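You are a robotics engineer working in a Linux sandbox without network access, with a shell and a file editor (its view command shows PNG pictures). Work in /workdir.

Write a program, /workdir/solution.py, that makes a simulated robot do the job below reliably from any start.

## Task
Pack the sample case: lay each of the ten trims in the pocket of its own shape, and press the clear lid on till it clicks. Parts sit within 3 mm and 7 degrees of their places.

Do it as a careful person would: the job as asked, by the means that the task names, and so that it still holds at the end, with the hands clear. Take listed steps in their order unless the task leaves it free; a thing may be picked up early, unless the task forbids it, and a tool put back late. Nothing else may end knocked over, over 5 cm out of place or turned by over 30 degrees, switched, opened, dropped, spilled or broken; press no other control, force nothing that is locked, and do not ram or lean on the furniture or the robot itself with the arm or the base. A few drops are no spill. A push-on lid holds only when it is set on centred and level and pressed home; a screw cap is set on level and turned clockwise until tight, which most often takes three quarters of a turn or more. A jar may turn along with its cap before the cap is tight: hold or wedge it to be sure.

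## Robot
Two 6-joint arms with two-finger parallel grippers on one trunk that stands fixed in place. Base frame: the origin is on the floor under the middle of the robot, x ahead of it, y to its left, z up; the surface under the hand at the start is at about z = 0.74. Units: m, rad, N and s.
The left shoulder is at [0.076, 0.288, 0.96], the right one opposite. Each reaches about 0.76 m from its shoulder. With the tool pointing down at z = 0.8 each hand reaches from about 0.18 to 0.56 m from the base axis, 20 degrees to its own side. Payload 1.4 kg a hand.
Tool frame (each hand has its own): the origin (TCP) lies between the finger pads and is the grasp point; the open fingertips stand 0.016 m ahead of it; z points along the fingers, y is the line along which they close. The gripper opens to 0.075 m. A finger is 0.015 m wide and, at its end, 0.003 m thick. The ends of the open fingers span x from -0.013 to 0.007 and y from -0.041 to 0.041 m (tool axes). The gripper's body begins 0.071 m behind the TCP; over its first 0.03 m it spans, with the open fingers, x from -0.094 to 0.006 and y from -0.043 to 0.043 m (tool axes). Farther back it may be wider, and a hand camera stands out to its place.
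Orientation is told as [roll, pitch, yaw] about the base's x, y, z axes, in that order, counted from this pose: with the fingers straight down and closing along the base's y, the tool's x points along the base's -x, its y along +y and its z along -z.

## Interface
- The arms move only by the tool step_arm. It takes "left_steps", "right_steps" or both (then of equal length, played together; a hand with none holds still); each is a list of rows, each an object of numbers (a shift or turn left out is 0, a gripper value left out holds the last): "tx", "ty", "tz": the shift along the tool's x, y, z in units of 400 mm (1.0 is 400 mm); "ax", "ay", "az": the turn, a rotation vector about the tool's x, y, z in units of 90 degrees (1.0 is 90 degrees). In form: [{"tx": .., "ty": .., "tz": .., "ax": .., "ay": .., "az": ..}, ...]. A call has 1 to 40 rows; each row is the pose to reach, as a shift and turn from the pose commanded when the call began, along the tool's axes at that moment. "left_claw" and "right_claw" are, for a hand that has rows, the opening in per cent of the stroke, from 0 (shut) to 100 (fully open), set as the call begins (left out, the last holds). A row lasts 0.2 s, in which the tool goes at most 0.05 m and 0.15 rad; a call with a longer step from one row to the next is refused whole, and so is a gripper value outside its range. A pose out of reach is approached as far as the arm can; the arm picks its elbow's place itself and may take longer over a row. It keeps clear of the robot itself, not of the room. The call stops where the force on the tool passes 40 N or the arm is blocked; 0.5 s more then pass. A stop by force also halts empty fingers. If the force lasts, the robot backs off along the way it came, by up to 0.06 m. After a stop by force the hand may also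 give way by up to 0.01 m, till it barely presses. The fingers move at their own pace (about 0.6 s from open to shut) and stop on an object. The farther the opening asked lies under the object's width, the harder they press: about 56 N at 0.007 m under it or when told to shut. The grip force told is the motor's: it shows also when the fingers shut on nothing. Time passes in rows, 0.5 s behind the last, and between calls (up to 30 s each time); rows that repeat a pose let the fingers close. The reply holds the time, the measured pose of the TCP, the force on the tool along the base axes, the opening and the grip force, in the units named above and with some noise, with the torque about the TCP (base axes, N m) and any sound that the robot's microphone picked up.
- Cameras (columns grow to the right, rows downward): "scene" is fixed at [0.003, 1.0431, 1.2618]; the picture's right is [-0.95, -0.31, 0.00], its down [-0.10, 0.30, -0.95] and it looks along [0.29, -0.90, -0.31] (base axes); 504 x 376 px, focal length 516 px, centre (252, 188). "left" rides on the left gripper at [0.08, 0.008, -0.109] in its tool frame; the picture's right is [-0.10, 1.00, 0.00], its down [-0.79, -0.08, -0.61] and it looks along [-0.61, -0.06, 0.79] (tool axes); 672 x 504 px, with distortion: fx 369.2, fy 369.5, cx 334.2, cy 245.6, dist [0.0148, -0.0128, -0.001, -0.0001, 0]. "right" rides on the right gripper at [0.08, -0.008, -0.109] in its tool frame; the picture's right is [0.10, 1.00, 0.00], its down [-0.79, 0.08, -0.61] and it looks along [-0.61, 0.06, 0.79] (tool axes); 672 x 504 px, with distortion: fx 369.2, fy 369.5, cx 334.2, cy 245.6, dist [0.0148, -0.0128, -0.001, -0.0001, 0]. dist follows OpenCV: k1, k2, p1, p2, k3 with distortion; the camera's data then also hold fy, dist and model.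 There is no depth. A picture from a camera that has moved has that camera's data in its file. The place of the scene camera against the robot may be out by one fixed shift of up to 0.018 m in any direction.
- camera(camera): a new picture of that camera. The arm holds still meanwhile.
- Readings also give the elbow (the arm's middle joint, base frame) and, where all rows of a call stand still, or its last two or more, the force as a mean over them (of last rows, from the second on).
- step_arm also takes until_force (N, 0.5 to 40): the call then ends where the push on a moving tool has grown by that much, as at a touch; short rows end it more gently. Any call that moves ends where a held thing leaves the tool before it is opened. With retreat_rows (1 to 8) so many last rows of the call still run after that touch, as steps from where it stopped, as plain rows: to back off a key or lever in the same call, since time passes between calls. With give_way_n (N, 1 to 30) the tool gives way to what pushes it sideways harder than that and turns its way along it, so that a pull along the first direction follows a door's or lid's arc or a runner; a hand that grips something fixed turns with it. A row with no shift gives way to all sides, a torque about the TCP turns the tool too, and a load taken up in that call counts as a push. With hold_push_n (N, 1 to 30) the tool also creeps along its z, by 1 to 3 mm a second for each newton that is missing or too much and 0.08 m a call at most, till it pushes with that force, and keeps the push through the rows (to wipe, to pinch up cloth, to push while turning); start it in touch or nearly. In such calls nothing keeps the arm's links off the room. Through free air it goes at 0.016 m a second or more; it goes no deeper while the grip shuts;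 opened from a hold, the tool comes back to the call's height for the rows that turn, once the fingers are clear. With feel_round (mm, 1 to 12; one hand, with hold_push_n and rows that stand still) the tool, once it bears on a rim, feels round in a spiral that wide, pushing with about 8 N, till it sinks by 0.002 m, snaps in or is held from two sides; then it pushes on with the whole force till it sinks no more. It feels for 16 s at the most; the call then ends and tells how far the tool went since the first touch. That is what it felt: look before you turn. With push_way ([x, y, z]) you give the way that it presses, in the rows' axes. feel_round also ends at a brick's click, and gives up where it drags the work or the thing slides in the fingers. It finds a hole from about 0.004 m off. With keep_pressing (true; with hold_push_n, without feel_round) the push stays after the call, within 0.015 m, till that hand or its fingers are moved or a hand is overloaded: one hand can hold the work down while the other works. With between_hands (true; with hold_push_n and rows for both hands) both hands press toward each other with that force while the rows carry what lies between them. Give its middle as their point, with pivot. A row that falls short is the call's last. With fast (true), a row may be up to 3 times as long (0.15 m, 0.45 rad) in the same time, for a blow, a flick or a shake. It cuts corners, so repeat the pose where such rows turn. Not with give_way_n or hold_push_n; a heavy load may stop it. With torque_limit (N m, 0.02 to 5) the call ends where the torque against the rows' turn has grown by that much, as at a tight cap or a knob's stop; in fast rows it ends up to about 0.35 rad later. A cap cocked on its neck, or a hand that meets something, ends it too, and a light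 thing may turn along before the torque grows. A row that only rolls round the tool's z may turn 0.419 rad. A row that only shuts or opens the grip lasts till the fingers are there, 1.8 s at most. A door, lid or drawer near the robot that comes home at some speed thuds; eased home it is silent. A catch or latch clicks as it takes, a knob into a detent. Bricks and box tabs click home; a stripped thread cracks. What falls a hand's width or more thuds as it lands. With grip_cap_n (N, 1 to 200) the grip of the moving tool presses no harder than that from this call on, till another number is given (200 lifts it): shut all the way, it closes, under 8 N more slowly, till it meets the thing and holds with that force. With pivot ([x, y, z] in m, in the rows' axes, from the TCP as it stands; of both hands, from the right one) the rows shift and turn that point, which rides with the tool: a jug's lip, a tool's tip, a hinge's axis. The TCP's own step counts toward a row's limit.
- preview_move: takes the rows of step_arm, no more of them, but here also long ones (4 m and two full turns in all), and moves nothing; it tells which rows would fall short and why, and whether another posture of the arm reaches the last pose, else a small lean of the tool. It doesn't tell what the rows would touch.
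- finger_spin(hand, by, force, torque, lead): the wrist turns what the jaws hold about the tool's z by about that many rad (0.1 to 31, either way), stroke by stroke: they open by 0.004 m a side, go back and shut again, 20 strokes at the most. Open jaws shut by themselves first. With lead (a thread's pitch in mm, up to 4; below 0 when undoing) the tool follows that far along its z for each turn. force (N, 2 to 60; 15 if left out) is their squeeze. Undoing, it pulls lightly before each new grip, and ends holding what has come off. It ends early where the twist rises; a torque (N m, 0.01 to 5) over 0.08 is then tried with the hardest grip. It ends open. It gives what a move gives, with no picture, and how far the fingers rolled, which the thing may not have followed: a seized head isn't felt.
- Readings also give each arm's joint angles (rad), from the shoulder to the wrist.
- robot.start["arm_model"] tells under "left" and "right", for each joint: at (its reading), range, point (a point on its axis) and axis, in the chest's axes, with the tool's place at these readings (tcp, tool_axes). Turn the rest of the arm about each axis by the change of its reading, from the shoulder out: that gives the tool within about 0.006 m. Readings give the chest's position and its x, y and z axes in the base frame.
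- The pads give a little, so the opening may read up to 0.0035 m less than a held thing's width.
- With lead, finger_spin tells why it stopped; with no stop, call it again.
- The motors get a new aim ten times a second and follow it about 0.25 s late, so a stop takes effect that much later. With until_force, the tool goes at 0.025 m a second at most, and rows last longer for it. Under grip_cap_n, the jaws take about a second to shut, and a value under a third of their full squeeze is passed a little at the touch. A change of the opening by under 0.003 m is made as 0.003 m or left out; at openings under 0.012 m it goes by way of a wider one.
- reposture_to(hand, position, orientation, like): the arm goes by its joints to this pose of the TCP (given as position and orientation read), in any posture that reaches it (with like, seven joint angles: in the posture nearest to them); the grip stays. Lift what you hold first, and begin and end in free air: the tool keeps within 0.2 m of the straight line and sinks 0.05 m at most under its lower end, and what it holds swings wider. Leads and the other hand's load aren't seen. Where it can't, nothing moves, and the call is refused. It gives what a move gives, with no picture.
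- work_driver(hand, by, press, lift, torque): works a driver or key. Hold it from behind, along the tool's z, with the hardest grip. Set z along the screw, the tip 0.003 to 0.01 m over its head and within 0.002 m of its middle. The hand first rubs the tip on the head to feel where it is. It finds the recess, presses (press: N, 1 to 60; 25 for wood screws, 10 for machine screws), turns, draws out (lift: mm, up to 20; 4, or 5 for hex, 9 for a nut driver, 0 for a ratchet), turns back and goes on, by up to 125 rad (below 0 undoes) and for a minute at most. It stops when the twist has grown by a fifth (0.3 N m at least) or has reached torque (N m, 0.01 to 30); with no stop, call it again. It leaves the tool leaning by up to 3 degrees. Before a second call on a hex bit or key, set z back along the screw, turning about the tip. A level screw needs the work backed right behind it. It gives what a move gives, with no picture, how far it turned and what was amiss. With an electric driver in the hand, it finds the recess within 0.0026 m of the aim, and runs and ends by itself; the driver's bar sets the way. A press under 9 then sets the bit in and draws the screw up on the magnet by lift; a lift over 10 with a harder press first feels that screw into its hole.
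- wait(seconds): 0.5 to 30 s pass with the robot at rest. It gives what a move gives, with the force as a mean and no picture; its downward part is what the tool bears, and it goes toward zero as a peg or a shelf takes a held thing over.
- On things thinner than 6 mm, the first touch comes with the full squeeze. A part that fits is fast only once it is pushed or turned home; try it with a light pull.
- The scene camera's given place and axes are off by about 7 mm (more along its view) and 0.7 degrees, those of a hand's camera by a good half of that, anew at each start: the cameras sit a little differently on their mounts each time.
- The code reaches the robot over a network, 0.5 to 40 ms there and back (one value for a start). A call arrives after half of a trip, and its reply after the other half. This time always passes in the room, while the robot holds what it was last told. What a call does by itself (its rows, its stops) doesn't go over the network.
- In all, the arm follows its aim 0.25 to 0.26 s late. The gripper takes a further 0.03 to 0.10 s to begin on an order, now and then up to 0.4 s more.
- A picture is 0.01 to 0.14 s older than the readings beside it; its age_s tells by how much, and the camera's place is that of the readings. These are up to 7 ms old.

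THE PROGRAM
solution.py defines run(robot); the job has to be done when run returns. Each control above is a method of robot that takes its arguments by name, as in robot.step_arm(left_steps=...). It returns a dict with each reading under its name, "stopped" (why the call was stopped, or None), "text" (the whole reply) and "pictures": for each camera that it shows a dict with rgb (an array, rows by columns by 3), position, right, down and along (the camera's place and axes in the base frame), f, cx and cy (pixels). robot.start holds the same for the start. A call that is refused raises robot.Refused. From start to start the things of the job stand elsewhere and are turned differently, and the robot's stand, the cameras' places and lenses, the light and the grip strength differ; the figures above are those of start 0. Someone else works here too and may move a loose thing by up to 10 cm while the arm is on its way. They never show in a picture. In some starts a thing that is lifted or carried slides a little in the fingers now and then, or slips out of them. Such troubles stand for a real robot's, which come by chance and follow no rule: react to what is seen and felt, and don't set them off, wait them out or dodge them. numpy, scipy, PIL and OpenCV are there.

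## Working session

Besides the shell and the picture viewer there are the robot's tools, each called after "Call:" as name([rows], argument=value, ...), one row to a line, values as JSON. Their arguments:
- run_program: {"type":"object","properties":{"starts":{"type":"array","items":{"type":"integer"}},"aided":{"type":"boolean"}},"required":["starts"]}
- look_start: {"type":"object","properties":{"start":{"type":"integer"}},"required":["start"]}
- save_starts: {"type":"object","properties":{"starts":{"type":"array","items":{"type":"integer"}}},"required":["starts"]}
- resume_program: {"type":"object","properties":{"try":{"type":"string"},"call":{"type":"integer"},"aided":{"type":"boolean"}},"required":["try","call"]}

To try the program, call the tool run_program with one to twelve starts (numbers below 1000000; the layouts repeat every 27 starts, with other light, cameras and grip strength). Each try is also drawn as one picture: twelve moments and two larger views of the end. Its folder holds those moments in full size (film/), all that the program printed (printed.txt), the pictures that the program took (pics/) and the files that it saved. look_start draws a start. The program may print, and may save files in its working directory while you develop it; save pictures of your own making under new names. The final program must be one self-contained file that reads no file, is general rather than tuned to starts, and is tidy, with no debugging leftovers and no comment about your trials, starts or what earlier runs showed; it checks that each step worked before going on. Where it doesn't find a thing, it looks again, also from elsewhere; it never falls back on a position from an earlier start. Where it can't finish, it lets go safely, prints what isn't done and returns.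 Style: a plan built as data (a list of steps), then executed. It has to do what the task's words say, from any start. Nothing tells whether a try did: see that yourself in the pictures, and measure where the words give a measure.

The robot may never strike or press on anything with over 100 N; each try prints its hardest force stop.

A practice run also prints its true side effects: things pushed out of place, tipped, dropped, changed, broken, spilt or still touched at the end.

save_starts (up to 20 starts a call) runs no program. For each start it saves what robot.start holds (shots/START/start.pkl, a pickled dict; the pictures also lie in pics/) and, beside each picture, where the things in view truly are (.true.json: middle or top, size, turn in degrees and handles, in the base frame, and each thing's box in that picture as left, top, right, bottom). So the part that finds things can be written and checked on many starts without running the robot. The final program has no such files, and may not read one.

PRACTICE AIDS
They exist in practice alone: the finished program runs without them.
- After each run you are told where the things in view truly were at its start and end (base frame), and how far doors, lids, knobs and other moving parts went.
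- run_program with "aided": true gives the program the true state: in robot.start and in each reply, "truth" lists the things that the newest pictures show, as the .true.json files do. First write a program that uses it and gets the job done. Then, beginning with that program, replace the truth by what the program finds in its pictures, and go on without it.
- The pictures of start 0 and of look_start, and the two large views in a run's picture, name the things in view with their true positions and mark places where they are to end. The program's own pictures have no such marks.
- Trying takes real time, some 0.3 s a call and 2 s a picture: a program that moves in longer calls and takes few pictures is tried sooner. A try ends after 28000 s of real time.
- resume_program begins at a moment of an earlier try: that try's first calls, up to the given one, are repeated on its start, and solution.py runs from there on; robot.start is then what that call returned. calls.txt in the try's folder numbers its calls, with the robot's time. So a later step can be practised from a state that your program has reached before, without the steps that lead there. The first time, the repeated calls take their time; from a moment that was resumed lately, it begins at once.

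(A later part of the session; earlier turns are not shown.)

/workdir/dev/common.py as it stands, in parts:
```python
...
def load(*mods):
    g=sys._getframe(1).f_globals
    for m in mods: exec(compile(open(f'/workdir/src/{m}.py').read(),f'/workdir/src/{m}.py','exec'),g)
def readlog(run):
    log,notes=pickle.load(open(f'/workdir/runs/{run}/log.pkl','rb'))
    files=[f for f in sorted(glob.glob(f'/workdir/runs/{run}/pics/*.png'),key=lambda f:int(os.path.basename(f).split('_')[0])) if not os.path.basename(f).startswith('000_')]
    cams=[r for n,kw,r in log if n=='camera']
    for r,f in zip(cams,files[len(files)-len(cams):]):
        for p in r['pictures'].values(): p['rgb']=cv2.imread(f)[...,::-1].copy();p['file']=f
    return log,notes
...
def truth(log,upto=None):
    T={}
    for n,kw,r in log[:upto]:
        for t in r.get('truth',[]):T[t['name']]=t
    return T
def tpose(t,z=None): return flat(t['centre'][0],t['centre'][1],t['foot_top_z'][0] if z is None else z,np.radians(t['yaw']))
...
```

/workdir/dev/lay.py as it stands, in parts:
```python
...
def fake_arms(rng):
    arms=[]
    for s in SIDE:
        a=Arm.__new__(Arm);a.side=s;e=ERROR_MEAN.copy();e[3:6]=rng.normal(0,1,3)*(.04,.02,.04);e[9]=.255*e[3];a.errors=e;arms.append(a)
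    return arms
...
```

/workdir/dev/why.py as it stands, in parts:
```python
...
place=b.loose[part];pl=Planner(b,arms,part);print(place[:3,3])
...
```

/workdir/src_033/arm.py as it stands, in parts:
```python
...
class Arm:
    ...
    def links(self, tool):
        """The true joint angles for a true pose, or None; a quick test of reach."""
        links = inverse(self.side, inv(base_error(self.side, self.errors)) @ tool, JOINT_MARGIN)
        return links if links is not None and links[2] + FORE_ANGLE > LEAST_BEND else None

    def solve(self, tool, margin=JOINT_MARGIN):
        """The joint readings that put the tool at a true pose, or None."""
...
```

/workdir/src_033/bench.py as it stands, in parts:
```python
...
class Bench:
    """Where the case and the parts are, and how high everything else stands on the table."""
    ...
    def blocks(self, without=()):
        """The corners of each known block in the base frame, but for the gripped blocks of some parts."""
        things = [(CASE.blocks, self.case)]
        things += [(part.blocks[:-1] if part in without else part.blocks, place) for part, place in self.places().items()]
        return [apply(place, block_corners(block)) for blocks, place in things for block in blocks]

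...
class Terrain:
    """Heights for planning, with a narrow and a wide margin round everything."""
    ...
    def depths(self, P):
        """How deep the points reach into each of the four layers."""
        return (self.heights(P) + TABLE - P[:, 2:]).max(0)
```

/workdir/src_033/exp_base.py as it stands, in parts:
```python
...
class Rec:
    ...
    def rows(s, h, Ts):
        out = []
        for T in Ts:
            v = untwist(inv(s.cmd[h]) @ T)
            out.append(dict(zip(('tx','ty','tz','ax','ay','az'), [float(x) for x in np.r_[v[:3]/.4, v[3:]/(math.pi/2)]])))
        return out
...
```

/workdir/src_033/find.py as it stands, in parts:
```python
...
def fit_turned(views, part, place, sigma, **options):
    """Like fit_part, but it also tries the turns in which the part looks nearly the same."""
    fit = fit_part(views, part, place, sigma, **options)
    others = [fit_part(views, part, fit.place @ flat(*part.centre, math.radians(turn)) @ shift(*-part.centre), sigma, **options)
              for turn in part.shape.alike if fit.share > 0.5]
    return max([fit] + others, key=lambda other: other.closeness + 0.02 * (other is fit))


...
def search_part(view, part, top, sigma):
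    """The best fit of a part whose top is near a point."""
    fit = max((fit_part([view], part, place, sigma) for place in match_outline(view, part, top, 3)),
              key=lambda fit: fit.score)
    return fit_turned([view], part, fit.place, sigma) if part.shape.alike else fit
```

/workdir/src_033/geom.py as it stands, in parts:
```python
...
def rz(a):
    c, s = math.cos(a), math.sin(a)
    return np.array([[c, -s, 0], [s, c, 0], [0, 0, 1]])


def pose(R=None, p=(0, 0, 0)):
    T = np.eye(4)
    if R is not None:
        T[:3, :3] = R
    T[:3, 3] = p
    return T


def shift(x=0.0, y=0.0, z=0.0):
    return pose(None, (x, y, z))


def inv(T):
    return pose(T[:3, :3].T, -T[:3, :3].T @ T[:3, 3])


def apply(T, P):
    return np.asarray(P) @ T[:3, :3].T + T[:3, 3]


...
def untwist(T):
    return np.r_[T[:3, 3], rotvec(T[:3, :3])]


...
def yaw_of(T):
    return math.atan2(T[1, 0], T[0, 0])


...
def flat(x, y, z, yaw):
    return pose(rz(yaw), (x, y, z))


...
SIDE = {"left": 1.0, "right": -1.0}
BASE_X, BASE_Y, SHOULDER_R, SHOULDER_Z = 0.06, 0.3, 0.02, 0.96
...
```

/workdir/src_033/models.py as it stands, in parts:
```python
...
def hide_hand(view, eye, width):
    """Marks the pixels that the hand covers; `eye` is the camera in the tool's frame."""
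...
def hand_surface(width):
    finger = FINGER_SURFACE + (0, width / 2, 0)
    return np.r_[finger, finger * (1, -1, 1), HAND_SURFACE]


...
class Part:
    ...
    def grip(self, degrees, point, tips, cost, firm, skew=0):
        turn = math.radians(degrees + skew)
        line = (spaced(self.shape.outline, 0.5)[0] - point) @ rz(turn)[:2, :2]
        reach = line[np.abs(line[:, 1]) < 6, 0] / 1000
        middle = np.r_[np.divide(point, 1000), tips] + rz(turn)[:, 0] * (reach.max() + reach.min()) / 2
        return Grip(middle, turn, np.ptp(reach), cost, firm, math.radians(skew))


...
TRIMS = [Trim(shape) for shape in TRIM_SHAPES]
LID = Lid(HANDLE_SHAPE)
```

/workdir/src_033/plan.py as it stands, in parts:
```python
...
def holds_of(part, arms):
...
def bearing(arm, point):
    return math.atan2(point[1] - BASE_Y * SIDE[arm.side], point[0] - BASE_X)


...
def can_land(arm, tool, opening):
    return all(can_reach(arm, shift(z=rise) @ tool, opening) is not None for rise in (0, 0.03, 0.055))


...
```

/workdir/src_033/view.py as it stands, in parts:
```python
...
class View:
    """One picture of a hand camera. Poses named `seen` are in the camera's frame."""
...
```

```bash
cd /workdir; cat dev/why.py; cat > dev/lid61.py <<'E'
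from lay import *
def state(run):
    log,notes=pickle.load(open(f'runs/{run}/log.pkl','rb'));N=[n[3] for n in notes if n[0]=='bench'][-1]
    b=Bench();b.relief=N['relief'];b.upright=N.get('upright',N['relief']);b.case=N['case'];b.loose={p:N['loose'][p.name] for p in TRIMS+[LID] if p.name in N['loose']};b.corners=b.blocks()
    arms=fake_arms(np.random.default_rng(0))
    for a in arms:a.errors=N['arms'][a.side][0]
    return b,arms,log
if __name__=='__main__':
  for run in sys.argv[1:]:
    b,arms,log=state(run);place=b.loose[LID];b.packed={p:p.seats[0] for p in TRIMS};b.loose={LID:place};print(run,place[:3,3],np.degrees(yaw_of(place)),truth(log)['sample case lid']['centre'],arms[0].errors*1e3)
    t=Terrain(b,[LID]);rows=[]
    for h in holds_of(LID,arms):
        if h.lean<.9: continue
        T=place@h.tool;a=h.arm
        if T[:2,2]@(place[:2,3]-(BASE_X,BASE_Y*SIDE[a.side]))<0: continue
        # how much nearer must it be
        for d in np.arange(0,.03,.002):
            T2=shift(*-rz(bearing(a,place[:3,3]))[:,0]*d)@T
            if a.links(T2) is not None and can_land(a,T2,h.grip.opening): break
        else: continue
        P=apply(T,hand_surface(h.grip.opening));P[:,2]-=.045*np.maximum(-hand_surface(h.grip.opening)[:,2],0)
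        rows.append((d,a.side,round(np.degrees(h.lean)),round(np.degrees(h.grip.turn)),h.grip.middle*1e3,t.depths(P)[:2]*1e3,a.links(T2),[a.solve(shift(z=r)@T) is not None for r in (0,.03,.055)]))
    for r in sorted(rows,key=lambda r:r[0])[:10]:print(*r)
E
PYTHONPATH=$PYTHONPATH:dev python dev/lid61.py 034_start61 $(ls runs | grep -E "^0(29|30)_start7$")
```

```text
from lay import *
run,name=sys.argv[1:3]
log,notes=pickle.load(open(f'runs/{run}/log.pkl','rb'));k=[n[3] for n in notes if n[0]=='bench'][-1]
part=[p for p in TRIMS+[LID] if p.name.startswith(name)][0]
b=Bench();b.relief=k['relief'];b.case=k['case'];b.packed={p:p.seats[0] for p in TRIMS if p is not part};b.loose={LID:k['loose']['lid'],part:k['loose'][part.name]};b.corners=b.blocks()+[np.array([(.3,-.2,.74),(.3,.3,.74),(.7,.25,.74),(.7,-.15,.74)])]
arms=fake_arms(np.random.default_rng(0))
for a in arms:a.errors=k['arms'][a.side][0];print(a.side,a.errors[9])
place=b.loose[part];pl=Planner(b,arms,part);print(place[:3,3])
T=truth(log)
for n,t in T.items():
    if 'leaflet' in n: print(n,t['centre'],t['size'])
out=[]
for h in pl.holds+[h for a in arms for t in (0,-.5,.5,1) for h in pl.presses(place,a,-rz(bearing(a,place[:3,3])+t)[:,0])]:
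    tool=place@h.tool;w=h.grip.opening if h.grip else 0.
    if h.arm.links(tool) is None: continue
    hand=hand_surface(w);P=apply(tool,hand);P[:, 2] -= 0.045 * np.maximum(-hand[:, 2], 0);D=pl.terrain.heights(P)+TABLE-P[:,2:]
    if D[:,0].max()>.0005:continue
    bad=D[:,1]>.012
    out.append((bad.sum(),h.arm.side,round(np.degrees(h.lean)),h.grip and round(np.degrees(h.grip.turn)),can_land(h.arm,tool,w),clear_of_robot(h.arm.side,P),np.round(P[bad][:2],3).tolist(),P[:,1].max().round(3)))
out.sort(key=lambda o:(not o[4],o[0]))
for o in out[:14]:print(o)
m=pl.next_move(place);print(m and (m.hold.arm.side,m.hold.lean,m.cost,m.hold.grip is None))
034_start61 [0.753 0.085 0.74 ] 83.72679330429418 [0.407, -0.023, 0.776] [  0.471  -0.475  -5.097 -47.313 -10.883  -8.833   0.94    0.794   8.043 -12.258   1.086   0.849   6.392 -14.788]
0.004 left 65 0 [ 0.  9. 38.] [-3.036 -3.036] [-0.349  1.347 -0.744 -1.701  0.21   0.116] [False, False, False]
0.008 left 65 0 [ 0.  6. 38.] [-3. -3.] [-0.348  1.34  -0.73  -1.708  0.209  0.116] [False, False, False]
0.01 left 63 0 [ 0.  9. 38.] [-8.353 -8.353] [-0.348  1.323 -0.724 -1.661  0.205  0.123] [False, False, False]
0.012 left 63 0 [ 0.  6. 38.] [-8.318 -8.318] [-0.347  1.329 -0.736 -1.655  0.204  0.123] [False, False, False]
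0.012 left 65 0 [ 0.  2. 38.] [-2.953 -2.953] [-0.347  1.34  -0.728 -1.709  0.208  0.115] [False, False, False]
0.016 left 63 0 [ 0.  2. 38.] [-8.27 -8.27] [-0.345  1.328 -0.735 -1.656  0.203  0.122] [False, False, False]
0.016 left 65 0 [ 0. -2. 38.] [-2.905 -2.905] [-0.345  1.339 -0.727 -1.71   0.207  0.115] [False, False, False]
0.018000000000000002 left 60 0 [ 0.  9. 38.] [-13.122 -16.385] [-0.346  1.298 -0.716 -1.591  0.197  0.133] [False, False, False]
0.02 left 63 0 [ 0. -2. 38.] [-8.223 -8.223] [-0.344  1.328 -0.733 -1.657  0.202  0.121] [False, False, False]
0.02 left 65 0 [ 0. -6. 38.] [-2.858 -2.858] [-0.344  1.339 -0.725 -1.711  0.206  0.114] [False, False, False]
029_start7 [0.749 0.087 0.74 ] -96.00000000000001 [0.406, -0.023, 0.776] [  1.037  -1.499  -1.747 -51.252 -11.358 -12.804   1.09    0.895   8.465 -12.006   1.281   1.232   5.722 -15.858]
0.0 left 65 0 [ 0. -9. 38.] [-1.047 -1.047] [-0.35   1.339 -0.714 -1.733  0.217  0.116] [True, True, True]
0.002 left 63 0 [ 0. -9. 38.] [-6.344 -6.344] [-0.349  1.339 -0.745 -1.667  0.212  0.122] [False, False, False]
0.002 left 65 0 [ 0. -6. 38.] [-1.047 -1.047] [-0.349  1.345 -0.725 -1.727  0.216  0.115] [False, True, True]
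0.004 left 65 0 [ 0. -2. 38.] [-1.047 -1.047] [-0.348  1.357 -0.75  -1.714  0.215  0.114] [False, False, False]
0.006 left 63 0 [ 0. -6. 38.] [-6.344 -6.344] [-0.348  1.333 -0.73  -1.675  0.211  0.122] [False, False, False]
0.008 left 65 0 [ 0.  2. 38.] [-1.047 -1.047] [-0.346  1.356 -0.749 -1.715  0.214  0.114] [False, False, False]
0.01 left 63 0 [ 0. -2. 38.] [-6.344 -6.344] [-0.347  1.332 -0.729 -1.676  0.21   0.121] [False, False, False]
0.012 left 60 0 [ 0. -9. 38.] [-14.   -14.35] [-0.347  1.3   -0.708 -1.612  0.204  0.132] [False, False, False]
0.012 left 65 0 [ 0.  6. 38.] [-1.047 -1.047] [-0.345  1.355 -0.747 -1.716  0.213  0.113] [False, False, False]
0.014 left 60 0 [ 0. -6. 38.] [-14.   -14.35] [-0.346  1.306 -0.72  -1.606  0.203  0.132] [False, False, False]
```

```bash
cd /workdir; cat dev/moved.py; ls runs/034_start61; head -c 1500 runs/034_start61/printed.txt
```

```text
# things that moved between pictures (truth), but for the ones in the hand
from common import *
for run in sys.argv[1:]:
    log,notes=pickle.load(open(f'runs/{run}/log.pkl','rb'))
    moves=[(int(l.split()[1][1:]),l) for l in open(f'runs/{run}/dbg.txt') if 'MOVE' in l]
    last={};gripped=[int(l.split()[1][1:]) for l in open(f'runs/{run}/dbg.txt') if 'gripped' in l]
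    for i,(n,kw,r) in enumerate(log):
        for t in r.get('truth',[]) if n in('camera','start') else []:
            nm=t['name'];c=np.array(t['centre'])
            if nm=='toggle spring':continue
            if nm in last and (np.linalg.norm(c-last[nm][1])>.0025):
                j=last[nm][0];short=nm.replace('sample case lid','lid')
                mine=[m for m in moves if m[0]<=i and ('MOVE '+short+' ') in m[1] and any(k>=j for k in [min([x[0] for x in moves if x[0]>m[0]]+[1e9])]) and ('drag' in m[1] or any(m[0]<g<=i and g<min([x[0] for x in moves if x[0]>m[0]]+[1e9]) for g in gripped))]
                if not mine: print(run,nm,'calls',j,i,np.round((c-last[nm][1])*1e3),'yaw',t['yaw']-last[nm][2],'tilt',t['tilt'])
            last[nm]=(i,c,t['yaw'])
calls.txt
dbg.txt
film
film.png
log.pkl
pics
printed.txt
solution.py
press the lid on: the lid cannot be reached
press the lid on: the lid has moved
press the lid on: the lid cannot be reached
the case is packed and closed
```

```bash
cd /workdir; sed -i "s/print(run,nm,'calls',j,i,np.round((c-last\[nm\]\[1\])\*1e3),'yaw',t\['yaw'\]-last\[nm\]\[2\],'tilt',t\['tilt'\])/print(run,nm,'calls',j,i,np.round((c-last[nm][1])*1e3),'yaw',t['yaw']-last[nm][2],'r',*(round(min(np.hypot(p[0]-.06,p[1]-y) for y in (.3,-.3)),3) for p in (last[nm][1],c)),c[:2])/" dev/moved.py; PYTHONPATH=$PYTHONPATH:dev python dev/moved.py $(ls runs | grep -E "^03[1-4]_start") 2>&1 | cut -c1-140 | awk '{print}' | head -70
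```

```text
031_start1 triangle ring calls 97 100 [ 38. -85.   0.] yaw 18.0 r 0.225 0.232 [ 0.289 -0.266]
031_start24 round ring calls 88 91 [ 13. -94.   0.] yaw 6.0 r 0.253 0.329 [0.269 0.046]
031_start24 battery calls 71 545 [ 0. 58.  0.] yaw 0.0 r 0.491 0.454 [ 0.425 -0.57 ]
033_start64 half-round ring calls 276 279 [67. 14.  0.] yaw 6.0 r 0.46 0.526 [0.586 0.284]
033_start71 ladder lock calls 417 420 [ 6. 56.  0.] yaw -3.0 r 0.578 0.602 [ 0.619 -0.076]
033_start72 strap hook calls 331 334 [38. 61.  0.] yaw 1.0 r 0.395 0.445 [ 0.489 -0.182]
033_start75 strap hook calls 331 334 [53. 35.  0.] yaw 3.0 r 0.443 0.502 [ 0.546 -0.173]
034_start77 separator drum calls 497 504 [-14.  31.   1.] yaw 304.0 r 0.513 0.502 [ 0.557 -0.227]
034_start77 separator drum calls 504 519 [-28. -23.  -1.] yaw -339.0 r 0.502 0.472 [ 0.529 -0.25 ]
034_start79 strap buckle calls 96 99 [73. -4.  0.] yaw -3.0 r 0.213 0.285 [0.337 0.235]
034_start80 wedge cord lock calls 125 128 [83. 14.  0.] yaw 10.0 r 0.293 0.375 [ 0.41  -0.165]
```

```bash
cd /workdir; cat src/find.py; sed -n 95,179p src/view.py
```

```text
# ------------------------------------------------------------------- finding


def rectified(view, points, image):
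    """The picture's values at some points, and which of them it shows."""
    P = apply(inv(view.camera), points)
    uv = view.project(P)
    shown = (sample(view.clear, uv, cv2.INTER_NEAREST) > 0) & (np.hypot(P[..., 0], P[..., 1]) < 1.3 * P[..., 2])
    return sample(image, uv), shown


def local_contrast(image, shown, fine, coarse):
    shown = shown.astype(np.float32)

    def mean(size):
        return cv2.GaussianBlur(image * shown, (0, 0), size) / (cv2.GaussianBlur(shown, (0, 0), size) + 1e-3)

    return (mean(fine) - mean(coarse)) * shown


def fit_fingers(views, mount, width):
    """The camera's true place on the hand, from the fingers' outline in a set of pictures."""
    view = copy.copy(views[0])
    view.pixels = np.round(sum(other.rgb for other in views) / len(views)).astype(np.uint8).tobytes()
    view.clear, view.camera = np.ones_like(view.clear), mount
    edges = finger_edges(width)
    fit = fit_edges([view], np.eye(4), lambda _: edges, (24, 12, 6, 3, 2, 1.5), (0.005,) * 3 + (0.008,) * 3,
                    signed=True, faint=2.0)
    return inv(fit.place) @ mount, fit


def masked(view, things, block=-1):
    """A copy of a view that is blind where one block of these parts, each with its place, stands."""
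    view = copy.copy(view)
    view.clear = view.clear.copy()
    for part, place in things:
        view.fill_hull(view.clear, apply(inv(view.camera) @ place, block_corners(part.blocks[block])), 0, 2)
    return view


def reaches(view, place, span):
    """How far to look for edges, in pixels and round by round, for a thing that may be off by a span."""
    first = float(np.clip(span * view.focal[0] / max((inv(view.camera) @ place)[2, 3], 0.05), 4, 16))
    return first, 0.5 * first, 2, 1.5


def fit_case(view, place, packed, sigma=(0.03,) * 3 + (0.08,) * 3):
    """Fits the case from a rough place, leaving out what the packed trims hide."""
    fit = Fit(place)
    for rounds in np.split(np.array(reaches(view, place, 0.007)), 2):
        shown = masked(view, [(part, fit.place @ seat) for part, seat in packed.items()])
        fit = fit_edges([shown], fit.place, CASE.edges, rounds, sigma, place, signed=True, faint=4.0)
    return fit


def search_case(view, centre, half, packed, cell=0.003):
    """Best fit of the case among the places where its pattern of pockets matches the picture."""
    image = np.log(cv2.GaussianBlur(view.grey, (0, 0), 1) + 10)
    tile = grid((0, 0, 0), (0.145, 0.145), cell)
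    matches = []
    for rise in (-0.02, 0.0, 0.02):
        points = grid((*centre, TABLE + INSERT_TOP + rise), np.add(half, 0.145), cell)
        contrast = np.clip(local_contrast(*rectified(view, points, image), 0.7, 3), -0.25, 0.25)
        for yaw in np.radians(np.arange(0, 360, 6)):
            local = tile @ rz(yaw)
            within = (np.abs(local[..., 0]) < 0.13) & (np.abs(local[..., 1]) < 0.067)
            pattern = local_contrast(CASE.brightness(local).astype(np.float32), within, 0.8, 3)
            _, score, _, (u, v) = cv2.minMaxLoc(cv2.matchTemplate(contrast, pattern, cv2.TM_CCORR))
            matches.append((score, flat(*points[v + len(tile) // 2, u + len(tile) // 2], yaw)))
    matches.sort(key=lambda match: -match[0])
    places = [place for _, place in matches[:3]]
    places.append(places[0] @ pose(rz(math.pi)))
    return max((fit_case(view, place, packed) for place in places), key=lambda fit: fit.count)


def median_tint(views, points, white=False):
    samples = []
    for view in views:
        tint, shown = rectified(view, points, view.tint)
        samples.append(tint[shown] - (view.white if white else 0))
    return np.median(np.vstack(samples), 0)


def likeness(tint, part):
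    """From 0 to 1: how well colours agree with a part's, lit or shaded."""
    colour = np.array(part.shape.tint, np.float32)
    away = tint - colour
    hue = colour[1:] - (-0.04, 0.08)
    strength = float(np.linalg.norm(hue))
    hue /= strength
    along, across = away[..., 1:] @ hue, away[..., 1:] @ (-hue[1], hue[0])
    light = np.maximum(away[..., 0] - 0.25, 0) + np.maximum(-away[..., 0] - 0.35 - 0.6 * strength, 0)
    return np.exp(-0.5 * ((along / (0.08 + 0.3 * strength)) ** 2 + (across / (0.07 + 0.12 * strength)) ** 2
                          + (light / 0.2) ** 2)).astype(np.float32)


def colour_spots(view, part, count):
    """Points level with the part's top where a patch of its colour and size shows."""
    points = grid((0.48, 0, TABLE + part.height), (0.39, 0.57), 0.003)
    tint, shown = rectified(view, points, view.tint)
    size = np.abs(part.shape.outline).max(0).mean() / 3
    score = local_contrast(likeness(tint - view.white, part), shown, 0.6 * size, 1.5 * size)
    peaks = np.argwhere((score == cv2.dilate(score, np.ones((9, 9)))) & (score > 0.04))
    return [points[tuple(peak)].copy() for peak in sorted(peaks, key=lambda peak: -score[tuple(peak)])[:count]]


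def match_outline(view, part, centre, count):
    """The likeliest places of a part whose top is near a point, by its silhouette."""
    half = round(np.linalg.norm(part.shape.outline, axis=1).max()) + 12
    points = grid(centre, (half + 16) / 1000, 0.001)
    tint, shown = rectified(view, points, view.tint)
    image = (likeness(tint - view.white, part) - 0.35) * shown
    _, foot, top = part.blocks[-1]
    sight = view.camera[:3, 3] - centre
    wall = np.clip(np.round(1000 * (top - foot) * sight[:2] / (sight[2] + top - foot)), -40, 40).astype(int)
    sweep = cv2.line(np.zeros((81, 81), np.uint8), (40, 40), (40 - wall).tolist(), 1)
    tile, matches = grid((0, 0, 0), half / 1000, 0.001), []
    for yaw in np.radians(np.arange(0, 360 / len(part.shape.turns), 7.5)):
        face = (part.stencil.depth(tile @ rz(yaw)) > 0).astype(np.uint8)
        body = cv2.dilate(face, sweep)
        pattern = np.where(body, 0.5 + 0.5 * face, -1.0 * cv2.dilate(body, np.ones((7, 7))))
        _, score, _, (u, v) = cv2.minMaxLoc(cv2.matchTemplate(image.astype(np.float32), pattern.astype(np.float32),
                                                              cv2.TM_CCORR))
        matches.append((score, flat(*points[v + half, u + half] - (0, 0, top), yaw)))
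    peaks = [match for i, match in enumerate(matches)
             if match[0] >= max(matches[i - 1][0], matches[(i + 1) % len(matches)][0])]
    return [place for _, place in sorted(peaks, key=lambda match: -match[0])[:count]]


def fit_part(views, part, place, sigma, span=0.004, feet=True, turn=0.0):
    """Fits a part from a rough place to one or more pictures."""
    edges_at = functools.partial(part.edges, feet=feet)
    fit = fit_edges(views, place, edges_at, reaches(views[0], place, span), sigma, turn=turn)
    tint, shown = rectified(views[0], apply(fit.place, part.face), views[0].tint)
    colour = np.mean(likeness(tint[shown] - views[0].white, part)) if shown.any() else 0.0
    fit.score = fit.share * min(1.0, colour / 0.6)
    return fit


def fit_turned(views, part, place, sigma, **options):
    """Like fit_part, but it also tries the turns in which the part looks nearly the same."""
    fit = fit_part(views, part, place, sigma, **options)
    others = [fit_part(views, part, fit.place @ flat(*part.centre, math.radians(turn)) @ shift(*-part.centre), sigma, **options)
              for turn in part.shape.alike if fit.share > 0.5]
    return max([fit] + others, key=lambda other: other.closeness + 0.02 * (other is fit))


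def in_view(view, part, place):
    """The share of a part's top that a picture would show."""
    return rectified(view, apply(place, part.face), view.clear)[1].mean()


def search_part(view, part, top, sigma):
    """The best fit of a part whose top is near a point."""
    fit = max((fit_part([view], part, place, sigma) for place in match_outline(view, part, top, 3)),
              key=lambda fit: fit.score)
    return fit_turned([view], part, fit.place, sigma) if part.shape.alike else fit


def edge_frames(view, seen, edges):
    """Pixel and unit normal (to the right of the direction) of each sample, and
    how far it moves along that normal for a shift and turn of the model."""
    P = apply(seen, edges[:, :3])
    uv = view.project(P)
    way = view.project(P + 1e-4 * edges[:, 3:6] @ seen[:3, :3].T) - uv
    way /= np.linalg.norm(way, axis=1, keepdims=True) + 1e-12
    normal = np.c_[-way[:, 1], way[:, 0]]
    scaled = normal * view.focal / P[:, 2:]
    pull = np.c_[scaled, -(scaled * P[:, :2]).sum(1) / P[:, 2]] @ seen[:3, :3]
    return uv, normal, np.c_[pull, np.cross(edges[:, :3], pull)]


def find_edges(view, uv, normal, reach, signed):
    """Offsets along the normal to the three strongest edges, their strengths, and whether they
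    could be looked for. A signed edge must grow brighter along the normal."""
    steps = np.arange(-reach - 1, reach + 1.01, 0.5)
    line = uv[:, None] + steps[:, None] * normal[:, None]
    aside = np.c_[normal[:, 1], -normal[:, 0]][:, None] * 0.7
    profile = sum(sample(view.grey if signed else view.rgb, line + k * aside, cv2.INTER_CUBIC) for k in (-1, 0, 1)) / 3
    clear = sample(view.clear, line, cv2.INTER_NEAREST) > 0
    slope = profile[:, 2:] - profile[:, :-2]
    if not signed:
        slope = np.sqrt((slope ** 2).mean(2))
    left, mid, right = slope[:, :-2], slope[:, 1:-1], slope[:, 2:]
    strength = np.where((mid >= left) & (mid > right) & clear[:, :-4] & clear[:, 4:], mid, 0)
    offset = steps[2:-2] + 0.25 * np.clip((left - right) / np.minimum(left - 2 * mid + right, -1e-6), -1, 1)
    best = np.argsort(-strength, 1)[:, :3]
    visible = clear[:, np.abs(steps) < 2.1].all(1)
    return np.take_along_axis(offset, best, 1), np.take_along_axis(strength, best, 1) * visible[:, None], visible


@dataclass
class Fit:
    place: np.ndarray
    share: float = 0.0      # of the visible samples, those that lie on an edge
    count: int = 0          # samples that lie on an edge
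    cover: float = 0.0      # of all samples, those that are visible
    closeness: float = 0.0  # like the share, but less for each sample that is a little off
    score: float = 0.0      # for parts: edges and colour in one number, up to 1


EDGE_NOISE, EDGE_SWELL = 1.8, 0.3       # pixels: of one sample, and by which blur moves all edges outward
TRIALS = np.r_[np.zeros((1, 7)), np.random.default_rng(0).normal(size=(39, 7))]


def fit_edges(views, place, edges_at, reaches, sigma, prior=None, signed=False, faint=3.0, turn=0.0):
    """Moves a model onto the edges of one or more pictures, trying many first steps while the reach is long.
    `sigma` holds it to the prior pose, along and about the model's own axes turned by `turn`."""
    prior = place if prior is None else prior
    axes = np.eye(7)
    axes[:6, :6] = np.kron(np.eye(2), rz(turn))
    hold = axes @ np.diag(1 / np.square((*sigma, EDGE_SWELL))) @ axes.T
    fit = Fit(place)
    for reach in reaches:
        sights = []
        for view in views:
            seen = inv(view.camera) @ place
            uv, normal, slopes = edge_frames(view, seen, edges_at(seen))
            sights.append((np.c_[slopes, np.ones(len(uv))], *find_edges(view, uv, normal, reach, signed)))
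        J, offset, strength, visible = map(np.concatenate, zip(*sights))
        found = strength[:, 0] > faint
        if found.sum() < 8:
            return Fit(place, cover=visible.mean())
        J, offset, strength = J[found], offset[found], strength[found]
        trust = (strength > faint) * np.minimum(1, strength / (3 * faint))
        away, rows = np.r_[untwist(inv(prior) @ place), 0], np.arange(len(J))
        products = (J[:, :, None] * J[:, None]).reshape(-1, 49)
        spread = np.linalg.cholesky(np.linalg.inv(hold + J.T @ J / len(J) / (0.25 * reach) ** 2))
        steps = TRIALS[:None if reach > 2 else 1] @ spread.T
        fine = max(0.5, 0.1 * reach)
        for scale in np.geomspace(max(0.25 * reach, 0.8), fine, 5):
            merit = trust * np.exp(-0.5 * ((offset - (steps @ J.T)[..., None]) / scale) ** 2)
            weight, target = merit.max(2) / EDGE_NOISE ** 2, offset[rows, merit.argmax(2)]
            information = (weight @ products).reshape(-1, 7, 7) + hold
            steps = np.linalg.solve(information, ((weight * target) @ J - hold @ away)[..., None])[..., 0]
        worth = weight.sum(1) * fine ** 2 - 0.5 * np.sum((steps + away) @ hold * (steps + away), 1)
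        step = steps[worth.argmax()]
        place = place @ twist(step)
        miss = np.where(trust > 0, np.abs(offset - (J @ step)[:, None]), np.inf).min(1)
        count = int(np.sum(miss < 0.6))
        fit = Fit(place, count / visible.sum(), count, visible.mean(), np.sum(1 / (1 + (miss / 0.4) ** 2)) / visible.sum())
    return fit
```

```bash
cd /workdir; cat dev/rec.py; cat > dev/lidfit.py <<'E'
from common import *
load('geom','shapes','view','models','find')
def refits(run,name):
    log,notes=readlog(run);A=[n[3] for n in notes if n[0]=='bench'][-1]['arms']
    for n in notes:
        if n[0]=='refit' and n[3]['part']==name:
            k=n[3];i=max(j for j in range(min(n[1]+1,len(log))) if log[j][0]=='camera');p=log[i][2]['pictures'][k['side']]
            v=View(p);v.camera=k['camera'];v.white=A[k['side']][2];v.width=k['width'];hide_hand(v,A[k['side']][1],v.width)
            yield i,v,k,truth(log,i+1)
if __name__=='__main__':
  rng=np.random.default_rng(0)
  for run in sys.argv[1:]:
    for i,v,k,T in refits(run,'lid'):
        t=tpose(T['sample case lid']);out=[]
        if t[2,3]>.745 or v.camera[2,3]>.87:continue
        def err(P):
            e=untwist(inv(t)@P);e2=untwist(inv(t@pose(rz(math.pi)))@P);return np.round((e if abs(e[5])<abs(e2[5]) else e2)[[0,1,2,5]]*1e3)
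        print(run,i,'cam z %.3f'%v.camera[2,3],'was',err(v.camera@k['seen']),round(k['share'],2))
        for sg in (.15,.028):
            row=[]
            for s in range(3):
                r=np.random.default_rng(s).normal(size=3);P=t@flat(r[0]*.002,r[1]*.003,0,r[2]*.015)
                f=fit_turned([v],LID,P,(.004,.004,.001,.01,.01,sg),span=.006);row.append((err(f.place),round(float(f.share),2)))
            print('    ',sg,*[f'{a} {b}' for a,b in row])
        f=search_part(v,LID,apply(t,(0,0,.048)),(.004,.004,.001,.01,.01,.15));print('     search',err(f.place),round(f.share,2),f.count)
E
PYTHONPATH=$PYTHONPATH:dev python dev/lidfit.py 034_start61 029_start7 034_start77 2>&1 | tail -60
```

```text
# ---- development only
import pickle, traceback
class Recorder:
    def __init__(s, robot):
        s._r = robot; s.Refused = robot.Refused; s.start = robot.start
        if 'left' not in s.start['pictures'] or 'right' not in s.start['pictures']:
            s.start = dict(robot.wait(seconds=2.0)); pics = [robot.camera(camera=h) for h in ('left', 'right')]
            s.start['pictures'] = {h: p['pictures'][h] for h, p in zip(('left', 'right'), pics)}; s.start['truth'] = sum((p.get('truth', []) for p in pics), [])
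        s.log = [('start', {}, s.start)]
    def __getattr__(s, name):
        def call(**kw):
            r = getattr(s._r, name)(**kw)
            keep = dict(r)
            if name == 'camera':
                keep['pictures'] = {k: {a: b for a, b in p.items() if a != 'rgb'} for k, p in r['pictures'].items()}
            if 'time' in r: NOW[0] = r['time']
            s.log.append((name, kw, keep)); NOW[1] += 1; NOW[2] += name == 'camera'
            return r
        return call
NOW = [0, 0, 0]
NOTES = []
LINES = []
def dbg(*a):
    def f(x):
        if isinstance(x, np.ndarray): return '[' + ' '.join('%g' % v for v in np.round(x, 4).ravel() + 0.0) + ']'
        if isinstance(x, (float, np.floating)): return '%g' % round(float(x), 4)
        if isinstance(x, (list, tuple)): return ' '.join(map(f, x))
        return str(x)
    LINES.append('%.0fs c%d p%d ' % tuple(NOW) + f(a))
def keep(kind, **k): NOTES.append((kind, NOW[1], NOW[2], copy.deepcopy(k)))
_run = run
def run(robot):
    rec = Recorder(robot)
    try: _run(rec)
    except Exception: traceback.print_exc()
    finally:
        if type(robot).__name__ != 'Replay':
            pickle.dump((rec.log, NOTES), open('log.pkl', 'wb')); open('dbg.txt', 'w').write('\n'.join(LINES) + '\n')
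034_start61 593 cam z 0.833 was [-0. -0.  1. 80.] 0.67
     0.15 [  1.   2.  -0. -27.] 0.67 [  1.   2.  -0. -39.] 0.68 [ 1.  1. -0.  7.] 0.64
     0.028 [ 1.  1. -0. -3.] 0.71 [ 1.  1. -0.  0.] 0.66 [  1.   1.  -0. -12.] 0.68
     search [-1. -0. -0. -6.] 0.69 174
034_start61 661 cam z 0.835 was [-1. -1. -0.  6.] 0.7
     0.15 [  1.   2.  -0. -41.] 0.69 [ 1.  1. -0. -7.] 0.71 [ 1.  1. -0. -1.] 0.69
     0.028 [ 1.  2. -0. -1.] 0.71 [ 1.  1. -0. -8.] 0.7 [ 1.  1. -0. -3.] 0.67
     search [-1.  0. -0. -7.] 0.75 190
034_start61 664 cam z 0.784 was [-0. -2. -0. -1.] 0.98
     0.15 [ 0.  0. -1. 32.] 0.91 [ 0.  0. -1. 26.] 0.86 [ 0.  0. -1. -4.] 0.91
     0.028 [ 0.  1. -0.  0.] 0.93 [ 0.  0. -1. -1.] 0.93 [ 0.  1. -0. -3.] 0.95
     search [ -16.   12.   -1. 1004.] 0.69 85
034_start61 684 cam z 0.810 was [-1. -0. -0.  6.] 0.8
     0.15 [ 1.  0. -0.  5.] 0.78 [ 1.  0. -0.  5.] 0.78 [ 1.  0. -0.  5.] 0.79
     0.028 [ 1.  0. -0.  5.] 0.79 [ 1.  0. -0.  5.] 0.79 [ 1.  0. -0.  4.] 0.77
     search [ -1.   1.  -0. -28.] 0.7 142
029_start7 39 cam z 0.843 was [ -2.  -3.  -2. -28.] 0.8
     0.15 [ -2.  -3.  -2. -28.] 0.8 [-3. -3. -2. -7.] 0.81 [ -2.  -4.  -2. -26.] 0.81
     0.028 [-3. -3. -2.  4.] 0.8 [-3. -2. -2.  2.] 0.82 [-3. -3. -2. -5.] 0.82
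     search [  4.  12.   1. -18.] 0.74 100
029_start7 44 cam z 0.777 was [-3. -1. -2. -5.] 1.0
     0.15 [-3. -1. -2. -3.] 1.0 [-3. -0. -2. -7.] 1.0 [-3. -1. -2. -3.] 1.0
     0.028 [-3. -1. -2.  6.] 1.0 [-3. -1. -2.  2.] 1.0 [-3. -1. -2. -5.] 1.0
     search [ -0.  19.  -0. 578.] 0.29 38
029_start7 70 cam z 0.813 was [  -1.    7.    2. -196.] 0.46
     0.15 [-3. -2. -3. 14.] 0.58 [  -1.    8.    2. -191.] 0.49 [-3. -2. -3. 14.] 0.65
     0.028 [-3. -2. -3. 14.] 0.65 [-1.  9.  1.  4.] 0.29 [-3. -2. -3. 12.] 0.66
     search [  0.  16.  -0. -23.] 0.52 93
034_start77 600 cam z 0.838 was [ 1.  1. -0. -3.] 0.68
     0.15 [ 1.  1. -0. -3.] 0.68 [ 1.  0. -0. -5.] 0.66 [ 1.  1. -0. -3.] 0.69
     0.028 [ 1.  1. -0. -2.] 0.68 [ 1.  1. -0. -3.] 0.68 [ 1.  1. -0. -3.] 0.69
     search [ -2.  13.  -0. -15.] 0.47 114
034_start77 620 cam z 0.860 was [ 3.  1.  1. 12.] 0.9
     0.15 [ 3.  1.  1. 12.] 0.9 [ 3.  1.  1. 12.] 0.9 [ 3.  0.  1. 12.] 0.9
     0.028 [ 3.  1.  1. 12.] 0.9 [ 3.  1.  1. 12.] 0.9 [ 3.  0.  1. 11.] 0.9
     search [ 3.  1.  1. 12.] 0.9 226
```

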